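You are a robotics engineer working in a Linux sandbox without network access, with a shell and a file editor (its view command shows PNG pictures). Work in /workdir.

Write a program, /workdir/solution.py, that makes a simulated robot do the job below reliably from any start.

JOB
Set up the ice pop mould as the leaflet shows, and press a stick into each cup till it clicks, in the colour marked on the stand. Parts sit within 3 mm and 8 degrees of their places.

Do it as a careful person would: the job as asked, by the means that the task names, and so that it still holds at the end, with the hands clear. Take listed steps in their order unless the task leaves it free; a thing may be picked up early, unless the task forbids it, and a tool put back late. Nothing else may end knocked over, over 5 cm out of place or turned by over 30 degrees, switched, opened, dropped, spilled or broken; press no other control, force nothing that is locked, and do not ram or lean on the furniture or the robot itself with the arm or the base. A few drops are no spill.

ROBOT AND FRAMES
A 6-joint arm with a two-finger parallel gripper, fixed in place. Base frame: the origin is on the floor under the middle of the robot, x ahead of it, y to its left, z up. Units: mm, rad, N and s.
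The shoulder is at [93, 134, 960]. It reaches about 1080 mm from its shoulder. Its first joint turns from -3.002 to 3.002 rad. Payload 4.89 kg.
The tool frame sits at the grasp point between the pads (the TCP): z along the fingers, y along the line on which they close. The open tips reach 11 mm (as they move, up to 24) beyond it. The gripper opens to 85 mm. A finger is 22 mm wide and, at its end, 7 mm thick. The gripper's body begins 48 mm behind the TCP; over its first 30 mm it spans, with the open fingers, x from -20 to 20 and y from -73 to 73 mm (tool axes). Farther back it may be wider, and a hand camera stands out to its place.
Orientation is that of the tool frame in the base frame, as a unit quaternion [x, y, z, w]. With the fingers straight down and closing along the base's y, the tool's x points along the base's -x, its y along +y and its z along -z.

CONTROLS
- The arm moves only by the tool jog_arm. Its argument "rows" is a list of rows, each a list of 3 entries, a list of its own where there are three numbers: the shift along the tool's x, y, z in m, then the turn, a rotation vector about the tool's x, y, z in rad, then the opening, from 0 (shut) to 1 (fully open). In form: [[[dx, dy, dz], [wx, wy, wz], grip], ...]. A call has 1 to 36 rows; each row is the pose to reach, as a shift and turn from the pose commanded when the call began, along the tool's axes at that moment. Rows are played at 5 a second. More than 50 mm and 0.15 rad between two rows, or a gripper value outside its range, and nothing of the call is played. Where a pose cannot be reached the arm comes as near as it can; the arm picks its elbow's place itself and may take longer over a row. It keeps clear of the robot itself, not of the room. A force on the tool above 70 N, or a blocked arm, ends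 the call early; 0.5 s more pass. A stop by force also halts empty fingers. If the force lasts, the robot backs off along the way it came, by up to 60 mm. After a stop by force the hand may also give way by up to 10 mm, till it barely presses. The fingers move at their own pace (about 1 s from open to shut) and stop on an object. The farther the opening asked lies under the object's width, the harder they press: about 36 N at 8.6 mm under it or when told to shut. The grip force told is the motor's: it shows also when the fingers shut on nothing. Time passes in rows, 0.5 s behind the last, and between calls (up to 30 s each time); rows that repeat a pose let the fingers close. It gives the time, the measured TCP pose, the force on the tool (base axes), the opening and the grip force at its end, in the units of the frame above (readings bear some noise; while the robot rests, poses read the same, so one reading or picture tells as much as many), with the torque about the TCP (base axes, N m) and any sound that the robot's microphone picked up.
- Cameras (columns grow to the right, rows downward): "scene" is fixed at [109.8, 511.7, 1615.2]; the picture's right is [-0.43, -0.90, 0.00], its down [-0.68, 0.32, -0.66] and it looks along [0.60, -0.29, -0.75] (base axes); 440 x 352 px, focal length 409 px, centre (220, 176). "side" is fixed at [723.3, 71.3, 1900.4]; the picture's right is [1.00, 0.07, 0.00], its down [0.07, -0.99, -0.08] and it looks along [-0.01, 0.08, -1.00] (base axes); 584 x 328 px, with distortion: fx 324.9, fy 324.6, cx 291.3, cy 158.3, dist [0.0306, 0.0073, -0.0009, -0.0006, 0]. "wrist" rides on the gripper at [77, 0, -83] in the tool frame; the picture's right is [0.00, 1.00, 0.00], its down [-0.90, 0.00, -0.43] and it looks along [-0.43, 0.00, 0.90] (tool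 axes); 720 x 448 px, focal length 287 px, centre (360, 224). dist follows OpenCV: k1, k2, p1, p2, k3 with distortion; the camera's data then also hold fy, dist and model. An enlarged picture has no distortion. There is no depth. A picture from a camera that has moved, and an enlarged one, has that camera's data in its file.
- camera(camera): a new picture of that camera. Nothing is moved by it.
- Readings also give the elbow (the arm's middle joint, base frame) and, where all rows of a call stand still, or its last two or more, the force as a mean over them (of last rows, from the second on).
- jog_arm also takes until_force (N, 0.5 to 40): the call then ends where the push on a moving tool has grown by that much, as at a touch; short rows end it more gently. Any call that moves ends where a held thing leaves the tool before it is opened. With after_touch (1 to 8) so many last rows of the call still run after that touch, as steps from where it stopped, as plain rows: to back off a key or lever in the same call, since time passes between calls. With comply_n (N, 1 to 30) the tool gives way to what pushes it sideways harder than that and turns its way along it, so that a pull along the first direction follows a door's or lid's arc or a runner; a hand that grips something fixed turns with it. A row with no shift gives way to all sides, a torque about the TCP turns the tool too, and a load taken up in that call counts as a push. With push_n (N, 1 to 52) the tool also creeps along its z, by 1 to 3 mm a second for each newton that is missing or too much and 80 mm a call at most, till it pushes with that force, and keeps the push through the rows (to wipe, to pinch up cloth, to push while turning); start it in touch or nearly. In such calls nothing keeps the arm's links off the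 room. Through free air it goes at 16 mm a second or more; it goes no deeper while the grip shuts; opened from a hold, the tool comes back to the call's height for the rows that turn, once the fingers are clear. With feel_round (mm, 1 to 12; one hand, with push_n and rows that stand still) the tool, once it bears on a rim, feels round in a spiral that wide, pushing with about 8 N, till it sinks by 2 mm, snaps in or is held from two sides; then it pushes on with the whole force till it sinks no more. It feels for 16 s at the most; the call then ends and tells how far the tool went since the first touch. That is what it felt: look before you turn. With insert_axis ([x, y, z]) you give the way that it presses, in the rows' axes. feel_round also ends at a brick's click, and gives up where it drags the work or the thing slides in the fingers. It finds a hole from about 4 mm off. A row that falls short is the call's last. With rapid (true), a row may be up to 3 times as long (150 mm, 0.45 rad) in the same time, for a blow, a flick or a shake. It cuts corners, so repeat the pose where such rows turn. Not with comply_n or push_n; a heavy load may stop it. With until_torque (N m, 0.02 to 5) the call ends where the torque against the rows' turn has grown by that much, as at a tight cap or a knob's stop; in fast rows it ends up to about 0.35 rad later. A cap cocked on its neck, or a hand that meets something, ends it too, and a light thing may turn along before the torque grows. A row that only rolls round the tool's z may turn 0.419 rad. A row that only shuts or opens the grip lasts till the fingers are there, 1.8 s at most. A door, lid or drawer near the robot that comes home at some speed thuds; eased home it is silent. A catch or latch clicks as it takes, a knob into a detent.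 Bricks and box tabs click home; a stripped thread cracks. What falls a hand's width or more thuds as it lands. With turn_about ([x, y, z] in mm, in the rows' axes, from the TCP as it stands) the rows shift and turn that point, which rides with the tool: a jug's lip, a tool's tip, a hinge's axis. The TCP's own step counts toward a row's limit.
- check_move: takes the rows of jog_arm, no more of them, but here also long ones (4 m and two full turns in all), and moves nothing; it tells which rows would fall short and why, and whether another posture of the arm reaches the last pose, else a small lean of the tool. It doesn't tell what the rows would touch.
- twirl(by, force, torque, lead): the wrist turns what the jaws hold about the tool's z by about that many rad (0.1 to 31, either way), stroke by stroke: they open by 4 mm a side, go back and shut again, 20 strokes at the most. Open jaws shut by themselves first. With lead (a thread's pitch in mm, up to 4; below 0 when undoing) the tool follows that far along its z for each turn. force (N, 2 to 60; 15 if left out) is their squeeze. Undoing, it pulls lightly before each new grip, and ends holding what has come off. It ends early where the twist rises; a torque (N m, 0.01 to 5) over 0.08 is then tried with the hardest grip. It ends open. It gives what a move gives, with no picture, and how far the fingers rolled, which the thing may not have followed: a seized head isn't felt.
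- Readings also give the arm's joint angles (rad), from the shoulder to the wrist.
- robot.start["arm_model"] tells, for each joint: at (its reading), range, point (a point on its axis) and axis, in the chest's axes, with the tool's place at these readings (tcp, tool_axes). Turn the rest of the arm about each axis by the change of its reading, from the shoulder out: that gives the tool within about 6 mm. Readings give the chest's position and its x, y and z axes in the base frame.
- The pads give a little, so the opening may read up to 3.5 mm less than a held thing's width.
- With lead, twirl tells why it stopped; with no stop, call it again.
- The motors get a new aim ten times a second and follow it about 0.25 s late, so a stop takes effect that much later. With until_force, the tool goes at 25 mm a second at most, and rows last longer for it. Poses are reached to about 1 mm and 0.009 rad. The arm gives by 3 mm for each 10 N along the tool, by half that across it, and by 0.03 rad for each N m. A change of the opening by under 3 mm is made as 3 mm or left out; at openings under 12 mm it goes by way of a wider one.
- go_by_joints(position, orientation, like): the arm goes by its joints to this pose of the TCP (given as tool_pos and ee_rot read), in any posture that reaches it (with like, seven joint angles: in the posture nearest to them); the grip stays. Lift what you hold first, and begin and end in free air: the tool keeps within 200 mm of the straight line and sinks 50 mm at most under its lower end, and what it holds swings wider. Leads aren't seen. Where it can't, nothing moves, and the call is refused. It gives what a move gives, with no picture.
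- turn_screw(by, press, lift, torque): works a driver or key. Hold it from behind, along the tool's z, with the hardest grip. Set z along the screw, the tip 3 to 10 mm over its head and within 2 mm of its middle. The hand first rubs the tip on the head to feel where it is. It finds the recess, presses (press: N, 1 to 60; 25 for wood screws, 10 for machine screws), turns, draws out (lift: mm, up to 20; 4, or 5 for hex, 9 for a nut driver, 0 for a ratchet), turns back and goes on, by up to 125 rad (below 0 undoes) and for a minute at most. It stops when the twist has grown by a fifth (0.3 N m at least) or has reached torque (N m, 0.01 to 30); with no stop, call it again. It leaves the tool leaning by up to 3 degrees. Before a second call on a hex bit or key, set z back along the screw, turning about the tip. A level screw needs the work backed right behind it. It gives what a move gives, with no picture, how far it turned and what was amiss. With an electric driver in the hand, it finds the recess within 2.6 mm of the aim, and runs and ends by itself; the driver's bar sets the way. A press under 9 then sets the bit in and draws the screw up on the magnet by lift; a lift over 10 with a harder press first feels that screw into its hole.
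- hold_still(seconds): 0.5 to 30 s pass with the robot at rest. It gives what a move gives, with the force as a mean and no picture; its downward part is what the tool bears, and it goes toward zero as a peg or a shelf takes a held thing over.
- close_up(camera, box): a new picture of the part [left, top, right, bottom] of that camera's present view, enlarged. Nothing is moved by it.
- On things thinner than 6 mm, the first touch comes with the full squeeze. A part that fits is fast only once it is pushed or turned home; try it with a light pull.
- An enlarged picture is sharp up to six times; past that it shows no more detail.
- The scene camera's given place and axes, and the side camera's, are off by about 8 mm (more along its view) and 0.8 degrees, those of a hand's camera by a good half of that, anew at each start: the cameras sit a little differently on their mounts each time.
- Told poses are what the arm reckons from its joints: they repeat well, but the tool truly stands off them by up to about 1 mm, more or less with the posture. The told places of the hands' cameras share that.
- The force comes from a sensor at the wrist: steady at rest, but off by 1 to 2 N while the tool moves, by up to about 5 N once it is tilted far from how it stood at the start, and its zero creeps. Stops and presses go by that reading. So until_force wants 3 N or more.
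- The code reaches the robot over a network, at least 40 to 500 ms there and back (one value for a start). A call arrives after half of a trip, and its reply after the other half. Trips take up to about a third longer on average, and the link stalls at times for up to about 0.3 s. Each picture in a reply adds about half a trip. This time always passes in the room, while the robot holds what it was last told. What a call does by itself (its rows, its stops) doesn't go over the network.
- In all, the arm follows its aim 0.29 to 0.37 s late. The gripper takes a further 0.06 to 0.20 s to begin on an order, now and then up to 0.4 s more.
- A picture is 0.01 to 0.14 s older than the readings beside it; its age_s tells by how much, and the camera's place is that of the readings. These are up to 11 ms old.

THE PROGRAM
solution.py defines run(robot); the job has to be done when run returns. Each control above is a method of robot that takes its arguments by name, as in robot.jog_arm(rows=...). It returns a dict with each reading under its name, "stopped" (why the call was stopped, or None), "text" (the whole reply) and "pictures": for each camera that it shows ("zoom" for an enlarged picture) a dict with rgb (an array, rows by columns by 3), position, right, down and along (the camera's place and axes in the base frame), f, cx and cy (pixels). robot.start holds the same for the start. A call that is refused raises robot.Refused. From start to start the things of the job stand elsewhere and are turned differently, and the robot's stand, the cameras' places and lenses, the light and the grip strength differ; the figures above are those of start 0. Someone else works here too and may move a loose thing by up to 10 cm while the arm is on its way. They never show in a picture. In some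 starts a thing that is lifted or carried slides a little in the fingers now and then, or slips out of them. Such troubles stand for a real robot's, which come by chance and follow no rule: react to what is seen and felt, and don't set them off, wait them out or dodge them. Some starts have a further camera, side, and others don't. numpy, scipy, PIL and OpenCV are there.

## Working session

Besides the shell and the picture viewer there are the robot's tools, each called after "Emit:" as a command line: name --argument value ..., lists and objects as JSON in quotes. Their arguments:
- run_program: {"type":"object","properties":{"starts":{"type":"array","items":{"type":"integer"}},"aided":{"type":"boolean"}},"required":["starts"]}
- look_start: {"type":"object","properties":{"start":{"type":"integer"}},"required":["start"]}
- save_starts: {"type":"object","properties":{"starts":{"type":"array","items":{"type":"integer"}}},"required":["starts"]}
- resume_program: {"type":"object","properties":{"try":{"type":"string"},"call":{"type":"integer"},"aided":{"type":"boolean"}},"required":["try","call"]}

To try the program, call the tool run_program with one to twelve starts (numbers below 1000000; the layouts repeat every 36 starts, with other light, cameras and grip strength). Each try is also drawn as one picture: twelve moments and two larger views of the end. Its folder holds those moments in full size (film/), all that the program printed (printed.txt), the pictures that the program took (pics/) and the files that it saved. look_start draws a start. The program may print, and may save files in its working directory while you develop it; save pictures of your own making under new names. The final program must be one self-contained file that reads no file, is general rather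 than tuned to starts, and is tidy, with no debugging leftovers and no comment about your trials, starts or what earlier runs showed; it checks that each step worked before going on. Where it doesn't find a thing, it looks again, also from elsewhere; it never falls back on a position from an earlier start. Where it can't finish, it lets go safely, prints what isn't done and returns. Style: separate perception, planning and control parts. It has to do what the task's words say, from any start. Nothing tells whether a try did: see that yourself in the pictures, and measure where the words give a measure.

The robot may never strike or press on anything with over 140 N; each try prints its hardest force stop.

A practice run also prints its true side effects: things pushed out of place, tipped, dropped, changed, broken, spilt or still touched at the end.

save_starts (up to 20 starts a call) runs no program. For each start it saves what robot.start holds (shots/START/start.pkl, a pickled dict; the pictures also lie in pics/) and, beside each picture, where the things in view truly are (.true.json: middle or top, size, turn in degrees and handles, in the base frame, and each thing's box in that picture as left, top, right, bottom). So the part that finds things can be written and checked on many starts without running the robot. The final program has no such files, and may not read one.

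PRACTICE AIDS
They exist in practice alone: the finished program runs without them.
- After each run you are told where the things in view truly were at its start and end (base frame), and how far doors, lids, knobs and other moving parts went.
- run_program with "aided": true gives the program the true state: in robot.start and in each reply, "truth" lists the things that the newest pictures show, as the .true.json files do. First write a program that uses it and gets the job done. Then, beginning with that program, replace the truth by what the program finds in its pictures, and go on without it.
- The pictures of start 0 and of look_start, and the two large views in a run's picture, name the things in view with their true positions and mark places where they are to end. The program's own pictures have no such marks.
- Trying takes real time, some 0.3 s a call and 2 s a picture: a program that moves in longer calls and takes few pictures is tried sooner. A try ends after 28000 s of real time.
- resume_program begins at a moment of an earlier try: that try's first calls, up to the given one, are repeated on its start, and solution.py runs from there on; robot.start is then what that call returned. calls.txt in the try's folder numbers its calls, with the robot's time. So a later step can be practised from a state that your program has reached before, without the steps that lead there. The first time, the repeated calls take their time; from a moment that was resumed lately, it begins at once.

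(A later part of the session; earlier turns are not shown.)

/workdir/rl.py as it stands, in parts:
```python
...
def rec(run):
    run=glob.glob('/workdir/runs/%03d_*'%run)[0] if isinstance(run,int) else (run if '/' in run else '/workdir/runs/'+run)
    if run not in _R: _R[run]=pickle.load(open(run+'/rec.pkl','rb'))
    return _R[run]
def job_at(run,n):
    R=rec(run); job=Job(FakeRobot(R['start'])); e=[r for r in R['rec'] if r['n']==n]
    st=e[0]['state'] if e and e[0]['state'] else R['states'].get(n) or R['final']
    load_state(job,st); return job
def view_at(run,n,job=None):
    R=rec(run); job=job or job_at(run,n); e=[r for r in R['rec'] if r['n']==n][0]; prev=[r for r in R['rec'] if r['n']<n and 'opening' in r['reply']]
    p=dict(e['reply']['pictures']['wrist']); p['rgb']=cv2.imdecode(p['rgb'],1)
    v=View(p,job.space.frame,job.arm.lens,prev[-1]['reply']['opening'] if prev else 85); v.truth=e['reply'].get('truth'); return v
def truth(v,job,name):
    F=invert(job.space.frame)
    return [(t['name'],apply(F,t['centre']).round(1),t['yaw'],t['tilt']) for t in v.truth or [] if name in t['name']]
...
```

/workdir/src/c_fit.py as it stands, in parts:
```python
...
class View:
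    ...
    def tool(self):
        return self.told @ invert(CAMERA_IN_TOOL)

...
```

View /workdir/v/a.png

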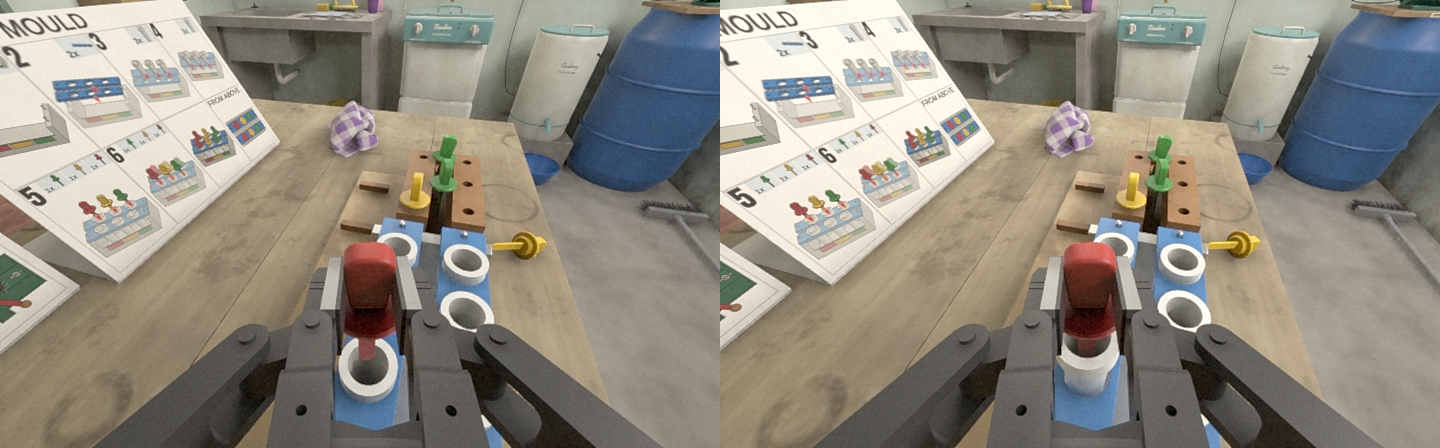

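```bash
cd /workdir && cat > t1.py <<'E'
exec(open('/workdir/rl.py').read())
R=rec(15)
for e in R['rec']:
    if e['name']=='camera' and 205<=e['n']<=218:
        job=job_at(15,e['n']); v=view_at(15,e['n'],job); p=job.hand.held; p.pose=v.tool@job.hand.grip
        print(e['n'],p.middle,[t for t in truth(v,job,'red pop') if t[1][0]<0],[t for t in truth(v,job,'cup') if t[1][0]<-30 and t[1][1]>0])
E
python3 t1.py; grep -v "^\[[0-9]*\]       [a-z]" runs/015_start0/dev.log | sed 's/stopped in row \([0-9]*\): the force on the tool changed.*/FSTOP\1/' | cut -c1-190 | sed -n '76,130p'
```

```text
205 [-263.81   46.45   71.43] [('red pop stick', array([-262.1,   45.1,   72.3]), 168.0, 111)] [('mould cup', array([-54.9,  31.9,  64.3]), -2.0, 0)]
207 [-57.31  33.34 164.9 ] [('red pop stick', array([-57. ,  32.6, 166.3]), -120.0, 0)] [('mould cup', array([-54.9,  31.9,  64.3]), -2.0, 0)]
212 [-57.15  32.94 164.74] [('red pop stick', array([-57. ,  32.6, 166.3]), -121.0, 1)] [('mould cup', array([-57. ,  32.6, 106.3]), -2.0, 0)]
217 [-57.69  33.46 165.11] [('red pop stick', array([-57.7,  33.3, 166.3]), -119.0, 1)] [('mould cup', array([-58.4,  32.6, 108.3]), 0.0, 1)]
[297]    mould True [0.3 0.1 9.5] yaw 0.21
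[297]    hover: tool [  0.3  32.1 145. ] lean 0 grip [-0.2  0.2 39.5] slant 0.4 twist 2.9 off [ 0.8  0.3 -0.   0.   0.7 -0.4]
[299]     jog 17 {'until_force': 5.0} t 692.8 [  1.   32.1 179. ] F [-0.1 -0.  -0.3] op 11.8 ff 31.0 FSTOP11
[302]    confirm True stick yellow [ -0.9  31.8 177.9] yaw -178.8 tilt 0.5 head 43 moved [-0.1  0.   0.2  0.  -0.3  0.8] edges 0.67/79 share 0.91/0.64
[302]    mould True [0.2 0.3 9.3] yaw 0.19
[302]    hover: tool [  0.   32.3 144.6] lean 0 grip [-0.1  0.2 39.3] slant 0.3 twist 3.7 off [ 0.6 -0.3  0.6  0.4  0.4  1. ]
[304]     jog 17 {'until_force': 5.0} t 700.9 [  0.3  32.3 172.7] F [-0.3 -1.1 -0.6] op 11.8 ff 30.5 FSTOP12
[307]    confirm True stick yellow [ -1.1  32.3 177.8] yaw 180.0 tilt 0.8 head -172 moved [-0.1 -0.1 -0.2 -0.3  0.7 -0. ] edges 0.74/80 share 0.95/0.64
[307]    mould True [0.1 0.4 9.3] yaw 0.21
[307]    hover: tool [  0.2  32.5 144.8] lean 1 grip [ 0.   0.1 39.5] slant 0.6 twist 3.7 off [ 1.4 -0.2  0.5 -0.2 -0.7 -0.2]
[309]     jog 17 {'until_force': 5.0} t 709.1 [  2.4  32.6 172. ] F [ 0.1 -0.8  1.3] op 11.8 ff 31.0 FSTOP12
[312]    confirm True stick yellow [ -0.7  32.4 179.6] yaw -91.6 tilt 3.3 head 55 moved [-0.4  0.   2.1  0.6 -3.4 87.9] edges 0.76/59 share 0.88/0.48
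[312]    mould True [0.1 0.1 9.4] yaw 0.23
[314]    confirm True stick yellow [ -0.9  33.2 176.7] yaw -87.8 tilt 5.7 head -114 moved [-0.4 -0.8 -1.2 -2.1  6.1 91.8] edges 0.88/74 share 0.98/0.76
[314]    mould True [ 0.2 -0.2  9.8] yaw 0.02
[316]    confirm True stick yellow [ -0.7  31.7 179.5] yaw 0.6 tilt 2.3 head 172 moved [ 0.6 -0.1  1.6  0.1 -2.5  0.7] edges 0.89/75 share 0.99/0.69
[316]    mould True [0.6 0.1 9.3] yaw -0.13
[316]    hover: tool [ -2.2  32.1 142.3] lean 4 grip [ 0.3 -0.1 37.1] slant 3.9 twist 4.0 off [ 2.6 -0.4  2.4  0.1 -2.3  0.8]
[318]     jog 17 {'until_force': 5.0} t 725.9 [ -3.5  32.  172.6] F [0.3 0.  0.2] op 11.8 ff 30.9 FSTOP12
[321]    confirm True stick yellow [ -0.5  32.5 176.8] yaw -0.9 tilt 1.8 head 169 moved [ 0.  -0.  -0.8 -0.3 -2.  -0.8] edges 0.87/78 share 0.97/0.71
[321]    mould True [0.4 0.2 9.5] yaw -0.15
[321]    hover: tool [ -1.1  32.  143.3] lean 2 grip [ 0.3 -0.1 37.8] slant 1.9 twist 3.3 off [ 2.3  0.4 -0.5  0.2 -1.9 -0.7]
[323]     jog 17 {'until_force': 5.0} t 734.0 [ -1.   33.2 171.9] F [-0.3 -0.6  1.2] op 11.8 ff 31.3 FSTOP12
[326]    confirm True stick yellow [ -1.5  32.7 178.7] yaw -0.7 tilt 1.7 head 16 moved [ 0.1  0.1  0.7 -0.1  1.3 -0.5] edges 0.83/79 share 0.97/0.71
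[326]    mould True [0.5 0.3 9.6] yaw -0.03
[326]    hover: tool [ -2.   32.1 142.7] lean 3 grip [ 0.5 -0.1 37.2] slant 3.2 twist 2.8 off [ 1.   0.6  1.1  0.6  1.6 -0.6]
[328]     jog 17 {'until_force': 5.0} t 742.1 [ -1.3  30.2 172.1] F [-0.4  0.1  0.4] op 11.8 ff 30.2 FSTOP12
[329] SETBACK the stick does not go into its place
[329] SETBACK the stick cannot be put down as it is held
[331]     jog 8 {'until_force': 5.0} t 748.6 [173.8  25.1 193.3] F [ 0.1 -0.1  0.7] op 11.8 ff 30.5 FSTOP2
[332]     jog 3 {} t 750.2 [173.8  25.1 193.3] F [0.1 0.  0.4] op 20.7 ff 0.1 heard: snap
[333]     jog 8 {'until_force': 10.0} t 753.4 [173.4  25.  243. ] F [ 0.4 -1.1 -0.5] op 20.7 ff 0.1 
[349]    mould True [-0.1  0.   9.5] yaw -0.09
[349]    confirm False stick yellow [175.5  26.  156.1] yaw 2.9 tilt 2.9 head -7 moved [0. 0. 0. 0. 0. 0.] edges 0.22/578 share 0.61/3.83
[349] SURVEY 7 views; marks ['red', 'yellow', 'green'] seated 7 loose 7 board [ 0.  -0.2] yaw 0.0
[349] ADVANCE back middle cup t 793.6 cpu 41
[349]   no move
[349] SETBACK no way is found to bring a part there
[364]    mould True [-0.1 -0.1  9.6] yaw -0.06
[364] SURVEY 7 views; marks ['red', 'yellow', 'green'] seated 7 loose 7 board [-0.1  0. ] yaw -0.0
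[364] ADVANCE back middle cup t 834.2 cpu 47
[364]   MOVE cup white [168.4  25.3  72. ] yaw -19.6 tilt 0.1 head -66 ToSeat  cost 3.8+3.5 w 39 slant 30 twist 15 lean 30/30
[365]     jog 3 {} t 842.0 [ 23.6 -39.1 315.8] F [ 0.4 -0.1 -0.5] op 54.0 ff 0.0 
[367]    confirm False cup white [168.4  25.3  72. ] yaw -19.6 tilt 0.1 head -66 moved [0. 0. 0. 0. 0. 0.] edges 0.41/66 share 0.00/0.00
[367] SETBACK a cup is not where it was seen
[383]    mould True [-0.   0.   9.4] yaw -0.04
[383] SURVEY 7 views; marks ['red', 'yellow', 'green'] seated 7 loose 7 board [-0.   0.1] yaw 0.0
[383] ADVANCE back middle cup t 890.1 cpu 54
[383]   MOVE cup white [168.4  25.2  71.7] yaw -19.6 tilt 0.2 head 14 ToSeat  cost 3.8+3.5 w 39 slant 30 twist 15 lean 30/30
[384]     jog 3 {} t 898.0 [ -5.3   1.3 322.1] F [-0.5 -0.4  0.2] op 54.0 ff 0.1 
[386]    confirm False cup white [168.4  25.2  71.7] yaw -19.6 tilt 0.2 head 14 moved [0. 0. 0. 0. 0. 0.] edges 0.72/16 share 0.00/0.00
[386] SETBACK a cup is not where it was seen
[402]    mould True [-0.2 -0.1  9.5] yaw -0.04
[402] SURVEY 7 views; marks ['red', 'yellow', 'green'] seated 7 loose 7 board [-0.1 -0.1] yaw 0.0
[402] ADVANCE back middle cup t 948.5 cpu 61
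```

```bash
cd /workdir; rm -f runs/015_start0/rec.pkl; ls; wc -l src/*.py *.py; df -h . | tail -1
```

```text
bod2.py
build.py
dev.py
dims.py
e1.py
e2.py
e3.py
e4.py
kin.py
lay.py
mont.py
pics
rl.py
runs
shots
solution.py
src
start0
t1.py
t2.py
t3.py
t4.py
t_cal.py
t_dbg.py
t_find.py
t_fing.py
t_hand.py
t_loc.py
t_plan.py
t_route.py
tl.py
v
xl.py
xlib.py
   109 src/a_geometry.py
   212 src/b_shapes.py
   276 src/c_fit.py
   222 src/d_find.py
    82 src/e_scene.py
   206 src/f_space.py
   284 src/g_plan.py
    89 src/h_arm.py
    83 src/i_survey.py
   165 src/j_hand.py
    84 src/k_job.py
     3 bod2.py
     8 build.py
    99 dev.py
    82 dims.py
    23 e1.py
    52 e2.py
    19 e3.py
    13 e4.py
    61 kin.py
    22 lay.py
    10 mont.py
    23 rl.py
  1917 solution.py
     6 t1.py
     9 t2.py
    19 t3.py
     9 t4.py
    11 t_cal.py
    12 t_dbg.py
    33 t_find.py
    11 t_fing.py
    17 t_hand.py
     9 t_loc.py
    29 t_plan.py
    13 t_route.py
    25 tl.py
   220 xl.py
    32 xlib.py
  4599 total
/dev/vda        252G  2.4G   79G   3% /
```

```bash
cd /workdir; cat src/a_geometry.py src/b_shapes.py src/c_fit.py
```

```text
"""Sets up the ice pop mould: two rails, six cups and six sticks, in the leaflet's order.

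The file has these parts: geometry, the shapes of the things, perception, planning and control.
Lengths are in mm, angles in rad. Poses are 4 x 4 matrices. Most of the work is done in the
board's frame: x along the board, y away from the labelled side, z up from the table top.
"""
import contextlib
import functools
import itertools
from dataclasses import dataclass

import cv2
import numpy as np
from scipy import ndimage
from scipy.spatial import ConvexHull
from scipy.spatial.transform import Rotation

# ======================================================================================
# Geometry
# ======================================================================================

X, Y, Z = np.eye(3)
rad = np.radians


def unit(v):
    v = np.asarray(v, float)
    return v / np.maximum(np.linalg.norm(v, axis=-1, keepdims=True), 1e-12)


def pose(position=(0, 0, 0), axes=None):
    result = np.eye(4)
    result[:3, 3] = position
    if axes is not None:
        result[:3, :3] = axes
    return result


def shift(x=0.0, y=0.0, z=0.0):
    return pose((x, y, z))


def turn(vector):
    return pose(axes=Rotation.from_rotvec(vector).as_matrix())


def nudge(step):
    """The pose made of a shift (first three numbers) and a rotation vector (last three)."""
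    return pose(step[:3], Rotation.from_rotvec(step[3:6]).as_matrix())


def step_between(a, b):
    """The shift and rotation vector, in the axes of a, that lead from pose a to pose b."""
    relative = invert(a) @ b
    return np.r_[relative[:3, 3], Rotation.from_matrix(relative[:3, :3]).as_rotvec()]


def invert(T):
    return pose(-T[:3, :3].T @ T[:3, 3], T[:3, :3].T)


def apply(T, points):
    """Points moved by a pose, or by each pose of a stack."""
    points = np.asarray(points, float)
    if T.ndim == 2:
        return points @ T[:3, :3].T + T[:3, 3]
    return points @ np.swapaxes(T[:, :3, :3], 1, 2) + T[:, None, :3, 3]


def axes_from(z, x_hint):
    """Axes with the given z, and with x as near to the hint as can be."""
    z = unit(z)
    y = np.cross(z, x_hint)
    if np.linalg.norm(y) < 1e-6:
        y = np.cross(z, np.roll(x_hint, 1))
    y = unit(y)
    return np.column_stack([np.cross(y, z), y, z])


def heading(angle):
    return np.array([np.cos(angle), np.sin(angle), 0.0])


def yaw_of(T):
    return np.arctan2(T[1, 0], T[0, 0])


def tilt_of(T):
    return np.arccos(np.clip(T[2, 2], -1, 1))


def wrap(angle, period=2 * np.pi):
    return (angle + period / 2) % period - period / 2


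def distance(a, b):
    return float(np.linalg.norm(a[:3, 3] - b[:3, 3]))


def circle(radius, z=0.0, centre=(0, 0), count=24):
    angles = np.arange(count) * 2 * np.pi / count
    return np.column_stack([centre[0] + radius * np.cos(angles),
                            centre[1] + radius * np.sin(angles), np.full(count, float(z))])


def line(a, b, count):
    return np.linspace(np.asarray(a, float), np.asarray(b, float), count)


# ======================================================================================
# Shapes of the things
# ======================================================================================

BEVELS = unit([d for d in itertools.product((-1, 0, 1), repeat=3) if any(d)])
EDGE_SPACING = 2.5


class Solid:
    """A convex piece, kept as the planes that bound it."""

    def __init__(self, points):
        points = np.asarray(points, float)
        self.hull = ConvexHull(points)
        self.points = points[self.hull.vertices]
        normals = np.vstack([self.hull.equations[:, :3], BEVELS])
        self.normals = unit(np.unique(normals.round(3) + 0.0, axis=0))
        self.offsets = (self.points @ self.normals.T).max(0)
        self.low, self.high = self.points.min(0), self.points.max(0)

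    def gap(self, points):
        """About how far each point lies outside the piece; below zero inside it."""
        return (points @ self.normals.T - self.offsets).max(-1)

    def entry(self, eye, points, grow=0.0):
        """Where the ray from the eye (0) to each point (1) enters the piece; inf if it misses."""
        rays = points - eye
        to_middle = (self.low + self.high) / 2 - eye
        radius = np.linalg.norm(self.high - self.low) / 2 + 2 * abs(grow)
        near = np.linalg.norm(np.cross(unit(rays), to_middle), axis=1) < radius
        result = np.full(len(points), np.inf)
        if near.any():
            slope = rays[near] @ self.normals.T + 1e-9
            crossing = (self.offsets + grow - self.normals @ eye) / slope
            enter = np.where(slope < 0, crossing, -np.inf).max(1)
            leave = np.where(slope > 0, crossing, np.inf).min(1)
            result[near] = np.where((enter < leave) & (leave > 0), enter, np.inf)
        return result

    def edges(self):
        """Rows of point, tangent and the normals of the two faces that meet there."""
        rows, hull = [], self.hull
        for i, neighbours in enumerate(hull.neighbors):
            for j in neighbours[neighbours > i]:
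                first, second = hull.equations[i, :3], hull.equations[j, :3]
                if first @ second < 0.9999:
                    a, b = hull.points[np.intersect1d(hull.simplices[i], hull.simplices[j])]
                    count = int(np.clip(np.linalg.norm(b - a) / EDGE_SPACING, 1, 40))
                    rows += [(a + (b - a) * (k + 0.5) / count, unit(b - a), first, second)
                             for k in range(count)]
        return np.array(rows)


def box(xs, ys, zs):
    return Solid(list(itertools.product(xs, ys, zs)))


def lathe(profile, centre=(0, 0), count=24):
    """A round piece from pairs of radius and height."""
    return Solid(np.vstack([circle(r, z, centre, count) for r, z in profile]))


def loft(levels):
    """A piece of oblong section, from half length, half width and height at each level."""
    return Solid([(sx * x, sy * y, z) for x, y, z in levels for sx in (-1, 1) for sy in (-1, 1)])


def mouth(radius, z, centre=(0, 0), up=1):
    """The edge rows of a round hole in a face that looks up (or down)."""
    count = int(np.clip(2 * np.pi * radius / EDGE_SPACING, 16, 36))
    outward = circle(1, count=count)
    return np.stack([circle(radius, z, centre, count), np.cross(Z, outward),
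                     np.tile(up * Z, (count, 1)), -outward], 1)


class Shape:
    """A thing's convex pieces, and the edges and coloured probe points by which it is found."""

    def __init__(self, solids=(), mouths=(), plain=(), probes=()):
        self.solids = list(solids) + list(plain)
        self.probes = np.vstack(probes) if len(probes) else None
        groups = [solid.edges() for solid in solids] + list(mouths)
        self.edges = np.concatenate(groups) if groups else np.zeros((0, 4, 3))
        self.is_mouth = np.arange(len(self.edges)) >= len(self.edges) - sum(map(len, mouths))
        self.corners = np.vstack([solid.points for solid in self.solids])


BOARD_TOP = 9.0
BOARD_X, BOARD_Y = (-340, 340), (-67.5, 137.5)
RACK_TOP = 71.0
RACK_X, RACK_ROWS, RACK_HALF_WIDTH = (150, 330), (-43.5, 25.5), 20
RACK_HOLES = [(x, y) for y in RACK_ROWS for x in (175, 240, 305)]
RAIL_RESTS = [(-225, 101.5), (225, 101.5)]
REST_TOP = 21.0
BOARD = Shape(
    [box(RACK_X, (y - RACK_HALF_WIDTH, y + RACK_HALF_WIDTH), (BOARD_TOP, RACK_TOP)) for y in RACK_ROWS],
    [mouth(7.2, RACK_TOP, hole) for hole in RACK_HOLES],
    [box(BOARD_X, BOARD_Y, (0, BOARD_TOP))]
    + [box((x + dx - 6, x + dx + 6), (y - 26, y + 26), (BOARD_TOP, REST_TOP))
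       for x, y in RAIL_RESTS for dx in (-55, 55)],
    [line((155, y + dy, RACK_TOP), (325, y + dy, RACK_TOP), 5) for y in RACK_ROWS for dy in (-15, 15)])

WALL_TOP, PEG_TOP = 74.0, 91.0
PEG_X, ROW_Y = 100.0, 32.0
CUP_XS = (-56.0, 0.0, 56.0)
STAND = Shape(
    [box((s * 92, s * 108), (-64, 64), (0, WALL_TOP)) for s in (-1, 1)]
    + [box((-92, 92), (-64, 64), (0, 6)), box((-92, 92), (-64, -61), (6, 38))]
    + [lathe([(3.0, WALL_TOP), (3.0, PEG_TOP - 1.5), (1.5, PEG_TOP)], (sx * PEG_X, sy * ROW_Y), 12)
       for sx in (-1, 1) for sy in (-1, 1)],
    probes=[line((x, -60, z), (x, 60, z), 6) for x, z in ((-104, WALL_TOP), (-50, 6), (50, 6), (104, WALL_TOP))])
LABEL = Shape(plain=[box((-86, 86), (-66, -62), (19, 39))])
LABEL_HEIGHT = 29.0

RAIL_HALF = np.array([110.0, 22.0, 5.0])
RAIL = Shape(
    [box(*np.outer(RAIL_HALF, (-1, 1)))],
    [mouth(radius, up * RAIL_HALF[2], (x, 0), up) for up in (1, -1)
     for radius, xs in ((16.0, CUP_XS), (3.4, (-PEG_X, PEG_X))) for x in xs],
    probes=[line((-107, y, 3), (107, y, 3), 9) for y in (-19, 19)] + [line((-84, 0, 3), (84, 0, 3), 4)])

CUP_HEIGHT, COLLAR_FOOT, COLLAR_RADIUS, CUP_BORE = 82.0, 70.0, 19.7, 13.45
CUP = Shape(
    [lathe([(12.0, 0), (13.2, 1.5), (15.5, COLLAR_FOOT)]),
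     lathe([(COLLAR_RADIUS, COLLAR_FOOT), (COLLAR_RADIUS, CUP_HEIGHT)])],
    [mouth(CUP_BORE, CUP_HEIGHT)],
    probes=[circle(r, z, count=n) for r, z, n in ((11, 3, 6), (12, 25, 5), (13, 50, 5), (18, 72, 8), (18, 80, 8))])

# A stick's origin lies in the middle of its disc's underside; z points to the handle's end.
STICK_TIP, PLUG_FOOT, DISC_TOP, HANDLE_TOP, DISC_RADIUS = -61.2, -5.2, 4.1, 38.0, 19.5
HANDLE_HALF, STEM_HALF = np.array([11.0, 6.0]), np.array([4.9, 1.5])
STICK = Shape(
    [lathe([(DISC_RADIUS - 0.7, 0), (DISC_RADIUS, 0.7), (DISC_RADIUS, DISC_TOP - 1), (DISC_RADIUS - 1, DISC_TOP)]),
     lathe([(10.6, PLUG_FOOT), (13.0, PLUG_FOOT + 2), (13.0, 0)]),
     loft([(2.1, STEM_HALF[1], STICK_TIP), (*STEM_HALF, STICK_TIP + 5.4), (*STEM_HALF, PLUG_FOOT)]),
     Solid([(sx * (x - cut_x), sy * (HANDLE_HALF[1] - cut_y), z)
            for x, z in ((9.2, DISC_TOP), (11.1, 31), (9.3, 35.4), (5.5, HANDLE_TOP))
            for cut_x, cut_y in ((0, 1), (1, 0)) for sx in (-1, 1) for sy in (-1, 1)])],
    probes=[line((0, 0, -57), (0, 0, -10), 10), circle(17.5, 2, count=12), circle(9, -3, count=4)]
    + [line((x, y, 10), (x, y, 33), 4) for x in (-8.5, 8.5) for y in (-4, 4)])


@dataclass(eq=False)
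class Body:
    """A thing on the table."""
    kind: str
    shape: Shape
    pose: np.ndarray
    tint: str = None
    tries: int = 0

    def at(self, new_pose):
        return Body(self.kind, self.shape, new_pose, self.tint)

    @property
    def middle(self):
        return apply(self.pose, (self.shape.corners.min(0) + self.shape.corners.max(0)) / 2)

    def entry(self, eye, points, grow=0.0):
        inverse = invert(self.pose)
        eye, points = apply(inverse, eye), apply(inverse, points)
        return np.min([solid.entry(eye, points, grow) for solid in self.shape.solids], axis=0)

    def gap(self, points):
        local = apply(invert(self.pose), points)
        return np.min([solid.gap(local) for solid in self.shape.solids], axis=0)


def beads(a, b, radius):
    """Balls (rows of x, y, z and radius) that fill a rod."""
    count = int(np.linalg.norm(np.subtract(b, a)) / (0.9 * radius)) + 2
    return np.column_stack([line(a, b, count), np.full(count, radius)])


LOAD_BALLS = dict(
    rail=np.vstack([beads((-104, y, 0), (104, y, 0), 8.0)[::2] for y in (-16, 0, 16)]),
    cup=np.vstack([beads((0, 0, 13), (0, 0, 45), 16.0), beads((0, 0, 60), (0, 0, 70), 21.0)]),
    stick=np.vstack([beads((0, 0, -57), (0, 0, -6), 5.0), beads((0, 0, 4), (0, 0, 28), 12.0),
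                     np.column_stack([circle(15.5, 2, count=14), np.full(14, 5.0)])]))

FULL_OPENING = 85.0
CAMERA_IN_TOOL = pose((77.0, 0.0, -82.2), axes_from((-0.4302, 0, 0.9027), Y))


def finger_tip(opening):
    """How far the tips reach beyond the TCP at an opening; the linkage swings them forward."""
    return np.sqrt(57.5 ** 2 - (opening / 2 - 5.6) ** 2) - 33.0


@functools.lru_cache(maxsize=None)
def hand_balls(opening):
    """The gripper and its camera as balls in the tool frame: the finger pads, and all the rest."""
    face, tip = opening / 2, finger_tip(opening)
    inner = np.array([face + 7.6, tip - 44.0])
    outer = inner + (18.0, -6.5)
    swing = 0.8 * (1 - opening / FULL_OPENING) - 0.117
    crank = np.array([30.6 + 31.7 * np.cos(swing), -83.5 + 31.7 * np.sin(swing)])
    pads = [beads((x, face + 3.7, tip - 3.7), (x, face + 3.7, tip - 35), 3.7)[::2] for x in (-7.3, 0, 7.3)]
    pads += [beads((-9.5, face + y, tip - 1.5), (9.5, face + y, tip - 1.5), 1.5)[::5] for y in (1.5, 5.5)]
    links = [((face + 8, tip - 11), (face + 9.5, tip - 33), 5.0, (-3, 3)),
             (inner + (4, 6), outer, 6.0, (-8, 0, 8)),
             (inner, (13.2, -77.5), 7.5, (-13, 0, 13)),
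             (outer, crank, 6.0, (-8, 0, 8)),
             (crank, (30.6, -83.5), 9.0, (-4, 4))]
    rest = [beads((x, *a), (x, *b), radius) for a, b, radius, xs in links for x in xs]
    pads, rest = (np.vstack([np.vstack(group) * (1, side, 1, 1) for side in (1, -1)]) for group in (pads, rest))
    body = [beads((0, 0, -100), (0, 0, -150), 42.0), beads((0, -18, -88), (0, 18, -88), 29.0),
            beads((84, -5, -96), (84, 5, -96), 21.0), beads((40, 0, -122), (80, 0, -105), 12.0)]
    body += [beads((-42, y, -108), (-42, y, -82), 17.0) for y in (-8, 8)]
    return pads, np.vstack([rest] + body)


# ======================================================================================
# Perception: pictures, and the fitting of shapes to them
# ======================================================================================

TABLE_COLOUR = np.array([125.0, 112.0, 88.0])   # colours are scaled so that the table reads this
STICK_TINTS = ("red", "yellow", "green")
CELL = 3                                        # pixels to one cell of a depth picture
PALM_SLOPE = 0.69                               # the hand camera's rays below this meet the palm


def ramp(value, low, high):
    return np.clip((value - low) / (high - low), 0, 1)


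def tint_maps(rgb):
    """For each colour of the job, how well each pixel agrees with it, from 0 to 1."""
    r, g, b = np.moveaxis(cv2.GaussianBlur(rgb, (0, 0), 0.6), -1, 0)
    total = r + g + b + 1
    u, v = (r - g) / total, (b - (r + g) / 2) / total
    lit = ramp(total, 35, 60)
    red = ramp(u + 1.1 * v, -0.02, 0.04) * ramp(u, 0.08, 0.13) * ramp(-v - 0.3 * u, 0, 0.03)
    brown = ramp(-v - 0.9 * u, -0.02, 0.01) * ramp(-v - 1.8 * u, 0.09, 0.06)
    maps = dict(
        red=red,
        yellow=ramp(-v - 1.8 * u, 0.055, 0.11) * ramp(u, 0, 0.04),
        green=ramp(-u, 0.02, 0.07) * ramp(-v, 0.02, 0.05),
        blue=ramp(v, 0.03, 0.1) * ramp(-u, 0.015, 0.05),
        white=ramp(v, -0.078, -0.058) * ramp(v, 0.07, 0.04) * ramp(abs(u), 0.05, 0.035) * ramp(total, 110, 170),
        wood=brown * ramp(u, 0.08, 0.11),
        table=brown * ramp(u, 0.12, 0.1) * ramp(u, 0.005, 0.02) * ramp(-v, 0.055, 0.07))
    return {name: (lit * value).astype(np.float32) for name, value in maps.items()}


def sample(image, pixels):
    """Bilinear look-up of an array of pixel positions."""
    flat = np.reshape(pixels, (-1, 2)).astype(np.float32) - 0.5
    padded = np.resize(flat, (len(flat) // 1024 + 1, 1024, 2))
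    values = cv2.remap(image, padded, None, cv2.INTER_LINEAR, borderMode=cv2.BORDER_REPLICATE)
    return values.reshape((-1,) + image.shape[2:])[:len(flat)].reshape(pixels.shape[:-1] + image.shape[2:])


def told_camera(picture):
    axes = np.column_stack([picture["right"], picture["down"], picture["along"]])
    return pose(picture["position"], Rotation.from_matrix(axes).as_matrix())


class Lens:
    """What the pictures of one camera share: how it sits off its told place, and its colour cast."""

    def __init__(self):
        self.mount = np.eye(4)
        self.gain = np.ones(3)


class View:
    """One picture. The gripper's opening is given for pictures that show the hand."""

    def __init__(self, picture, frame, lens, opening=None):
        self.rgb, self.lens, self.opening = picture["rgb"], lens, opening
        self.focal, self.centre = picture["f"], np.array([picture["cx"], picture["cy"]], float)
        self.size = np.array(self.rgb.shape[1::-1])
        self.told = invert(frame) @ told_camera(picture)
        self.slack = np.eye(4)
        self._tints = (None, None)

    @property
    def camera(self):
        return self.told @ self.lens.mount @ self.slack

    @property
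    def tool(self):
        return self.told @ invert(CAMERA_IN_TOOL)

    def soft(self):
        return cv2.GaussianBlur(np.sqrt(self.rgb.astype(np.float32) + 8), (0, 0), 0.8)

    @property
    def tints(self):
        if self._tints[0] is not self.lens.gain:
            self._tints = self.lens.gain, tint_maps((self.rgb * self.lens.gain).astype(np.float32))
        return self._tints[1]

    def project(self, points):
        local = apply(invert(self.camera), points)
        depth = local[..., 2]
        return local[..., :2] * (self.focal / np.maximum(depth, 1))[..., None] + self.centre, depth

    def rays(self, pixels):
        """Directions in the camera's axes, scaled to a depth of one."""
        return np.concatenate([(pixels - self.centre) / self.focal, np.ones(pixels.shape[:-1] + (1,))], -1)

    def depths(self, bodies, blank=()):
        """A coarse depth picture of the hand and the bodies. Blank bodies hide all on their rays."""
        columns, rows = self.size // CELL + 1
        result = np.full((rows, columns), 1e4, np.float32)
        rays = self.rays((np.moveaxis(np.mgrid[:rows, :columns][::-1], 0, -1) + 0.5) * CELL)
        for body in list(bodies) + list(blank):
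            camera = invert(body.pose) @ self.camera
            for solid in body.shape.solids:
                cells = self.project(apply(body.pose, solid.points))[0] / CELL
                left, top = np.clip(cells.min(0), 0, (columns, rows)).astype(int)
                right, bottom = np.clip(cells.max(0) + 1, 0, (columns, rows)).astype(int)
                part = result[top:bottom, left:right]
                if part.size:
                    points = apply(camera, rays[top:bottom, left:right].reshape(-1, 3))
                    depth = solid.entry(camera[:3, 3], points).reshape(part.shape)
                    np.minimum(part, np.where(np.isfinite(depth) & (body in blank), 0, depth), out=part)
        if self.opening is not None:
            hand = np.full_like(result, 1e4)
            balls = np.vstack(hand_balls(float(round(self.opening))))
            pixels, depth = self.project(apply(self.tool, balls[:, :3]))
            hand[rays[..., 1] > PALM_SLOPE] = 0
            for i in np.argsort(-depth):
                if depth[i] > 2 * balls[i, 3]:
                    size = 1.15 * balls[i, 3] * self.focal / depth[i] / CELL + 0.5
                    cv2.circle(hand, (pixels[i] / CELL).astype(int), int(size), float(depth[i] - balls[i, 3]), -1)
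            result = np.minimum(result, hand)
        return cv2.erode(result, np.ones((3, 3), np.uint8))

    def sight(self, points, depths, border=0):
        """The pixels of points, and whether each is in plain view."""
        pixels, depth = self.project(points)
        inside = np.clip(pixels, border, self.size - 1 - border)
        cells = (inside / CELL).astype(int)
        seen = (inside == pixels).all(-1) & (depth > 20) & (depth < depths[cells[..., 1], cells[..., 0]] + 4)
        return inside, seen


class Evidence:
    """What several views say about where a colour is. Bodies hide what lies behind them; blank
    ones, which account for the colour where they are seen, also what lies before them."""

    def __init__(self, views, tint, bodies=(), blank=()):
        others = [body for body in bodies if body not in blank]
        self.tint = tint
        self.views = [(view, view.depths(others, blank)) for view in views]

    def at(self, points):
        """For each point, the sum of the agreement and the number of views that see it."""
        agreement, count = np.zeros((2,) + points.shape[:-1], np.float32)
        for view, depths in self.views:
            pixels, seen = view.sight(points, depths)
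            pixels = pixels.astype(int)
            agreement += seen * view.tints[self.tint][pixels[..., 1], pixels[..., 0]]
            count += seen
        return agreement, count

    def score(self, poses, probes):
        agreement, count = self.at(apply(poses, probes))
        return (agreement - 0.55 * count).mean(1)


def scatter(poses, spread, random):
    """The poses, each shifted and turned at random in its own axes."""
    steps = random.normal(size=(len(poses), 6)) * spread
    moves = np.tile(np.eye(4), (len(poses), 1, 1))
    moves[:, :3, :3], moves[:, :3, 3] = Rotation.from_rotvec(steps[:, 3:]).as_matrix(), steps[:, :3]
    return poses @ moves


def search(score, poses, spread, rounds=12, kept=24, tried=400):
    """The best-scoring pose, found by breeding from the best of the given ones."""
    random = np.random.default_rng(0)
    for scale in np.geomspace(1, 0.1, rounds):
        best = poses[np.argsort(-score(poses))[:kept]]
        poses = np.concatenate([best, scatter(best[np.arange(tried) % len(best)], scale * np.array(spread), random)])
    return poses[np.argmax(score(poses))]


@dataclass
class EdgeMatch:
    """Edge points of a body (in its frame and in the camera's) and the picture's edges beside them."""
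    points: np.ndarray
    in_camera: np.ndarray
    slopes: np.ndarray      # how the offset in pixels changes as the point moves, in the camera's axes
    offsets: np.ndarray     # pixels from the point to the picture's edge
    weights: np.ndarray
    found: np.ndarray       # whether a fitting edge lies right at the point


def match_edges(view, body, depths, reach):
    """Looks across each visible edge of the body, as far as reach, for an edge in the picture."""
    to_camera = invert(view.camera) @ body.pose
    eye, edges = invert(to_camera)[:3, 3], body.shape.edges
    facing = np.einsum("ij,ikj->ik", eye - edges[:, 0], edges[:, 2:]) > 0
    outline = facing[:, 0] != facing[:, 1]
    crease = facing.all(1) & (np.sum(edges[:, 2] * edges[:, 3], 1) < 0.5)
    keep = np.flatnonzero(np.where(body.shape.is_mouth, facing[:, 0], outline | crease))
    keep = keep[view.sight(apply(body.pose, edges[keep, 0]), depths, border=6)[1]]
    keep = keep[body.at(np.eye(4)).entry(eye, edges[keep, 0], grow=-0.3) > 0.995]
    if not len(keep):
        return None
    edges, outline = edges[keep], outline[keep]
    points = apply(to_camera, edges[:, 0])
    pixels, scale = view.project(apply(body.pose, edges[:, 0]))[0], view.focal / points[:, 2]
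    outward = np.cross(edges[:, 1], edges[:, 0] - eye)
    outward *= np.sign(np.sum(outward * (edges[:, 2] + edges[:, 3]), 1))[:, None]
    normals = unit((outward @ to_camera[:3, :3].T)[:, :2])

    span = int(max(2, reach * np.median(scale)))
    steps = np.arange(-span - 3, span + 4.0)
    across = pixels[:, None] + steps[:, None] * normals[:, None]
    tangents = (normals[:, ::-1] * (1, -1))[:, None]
    profile = sum(sample(view.soft, across + along * tangents) for along in (-1.5, 0, 1.5)) / 3
    strength = np.linalg.norm(profile[:, 2:] - profile[:, :-2], axis=2)
    before, middle, after = strength[:, 1:-3], strength[:, 2:-2], strength[:, 3:-1]
    tint = sample(view.tints[body.tint], across)
    inner = np.maximum(tint[:, :-6], tint[:, 1:-5])
    outer = np.minimum(tint[:, 5:-1], tint[:, 6:])
    fitting = np.where(outline[:, None], 0.2 + 0.4 * inner + 0.6 * np.maximum(inner - outer, 0),
                       0.3 + 0.5 * np.maximum(inner, outer))
    steps = steps[3:-3]
    merit = ((middle >= before) & (middle >= after) & (middle > 0.3)) * np.sqrt(middle) * fitting
    best = np.arange(len(keep)), np.argmax(merit * np.exp(-0.5 * (steps / (0.8 * span)) ** 2), 1)
    bend = np.minimum(before[best] - 2 * middle[best] + after[best], -1e-6)
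    offsets = steps[best[1]] + np.clip(0.5 * (before[best] - after[best]) / bend, -0.5, 0.5)
    weights = np.minimum(merit[best], 1) / (1 + (offsets / (0.3 * span)) ** 2) / (1 + (0.15 * scale) ** 2)
    slopes = np.column_stack([normals, -np.sum(normals * points[:, :2], 1) / points[:, 2]]) * scale[:, None]
    found = (merit[best] > 0.35) * np.exp(-0.5 * (offsets / (0.7 + 0.4 * scale)) ** 2)
    return EdgeMatch(edges[:, 0], points, slopes, offsets, weights, found)


MOUNT_DOUBT = np.array([5, 5, 6, 0.008, 0.008, 0.008])
VIEW_DOUBT = np.array([1, 1, 1, 0.003, 0.003, 0.003])
FREE = np.array([8, 8, 8, 0.3, 0.3, 0.3])
FLAT = np.array([8, 8, 0.1, 0.0005, 0.0005, 0.1])
EDGE_NOISE = 1.5


def fit(views, doubts, others=(), reaches=(4, 3, 2, 1.5, 1, 1), slack=0, riders=()):
    """Moves bodies till their edges lie on those in the views.

    doubts maps each body to how far it may be off its present pose (shift and turn, own axes).
    Riders move as one with the first of these bodies. With slack, the camera's mount is found
    as well, and each view may be off by about that much.
    Returns, for each body, the share of its visible edge points that lie on an edge, and their number.
    """
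    leaders = list(doubts)
    members = {body: (index, np.eye(4)) for index, body in enumerate(leaders)}
    members.update({rider: (0, invert(leaders[0].pose) @ rider.pose) for rider in riders})
    unknowns = [(body, "pose", body.pose.copy(), doubts[body]) for body in leaders]
    if slack:
        unknowns += [(views[0].lens, "mount", np.eye(4), MOUNT_DOUBT)]
        unknowns += [(view, "slack", np.eye(4), slack * VIEW_DOUBT) for view in views]
    slots = np.arange(6 * len(unknowns)).reshape(-1, 6)
    depths = {}
    for view in views:
        layers = {None: view.depths(others), **{body: view.depths([body]) for body in members if len(members) > 1}}
        for body in members:
            depths[view, body] = np.min([layer for other, layer in layers.items() if other is not body], axis=0)
    for reach in reaches:
        stiffness = np.concatenate([np.asarray(doubt, float) ** -2 for *_, doubt in unknowns])
        normal = np.diag(stiffness)
        pull = -stiffness * np.concatenate([step_between(prior, getattr(owner, name))
                                            for owner, name, prior, _ in unknowns])
        found = {body: [] for body in members}
        for (v, view), (body, (index, offset)) in itertools.product(enumerate(views), members.items()):
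            match = match_edges(view, body, depths[view, body], reach)
            if match is None:
                continue
            slopes = match.slopes @ view.camera[:3, :3].T @ leaders[index].pose[:3, :3]
            jacobian, used = np.hstack([slopes, np.cross(apply(offset, match.points), slopes)]), slots[index]
            if slack:
                of_camera = -np.hstack([match.slopes, np.cross(match.in_camera, match.slopes)])
                jacobian = np.hstack([jacobian, of_camera, of_camera])
                used = slots[[index, len(leaders), len(leaders) + 1 + v]].ravel()
            weighted = jacobian.T * match.weights / EDGE_NOISE ** 2
            normal[np.ix_(used, used)] += weighted @ jacobian
            pull[used] += weighted @ match.offsets
            found[body].extend(match.found)
        for (owner, name, *_), step in zip(unknowns, np.linalg.solve(normal, pull).reshape(-1, 6)):
            setattr(owner, name, getattr(owner, name) @ nudge(step))
        for rider in riders:
            rider.pose = leaders[0].pose @ members[rider][1]
    return {body: (float(np.mean(values)) if values else 0.0, len(values)) for body, values in found.items()}
```

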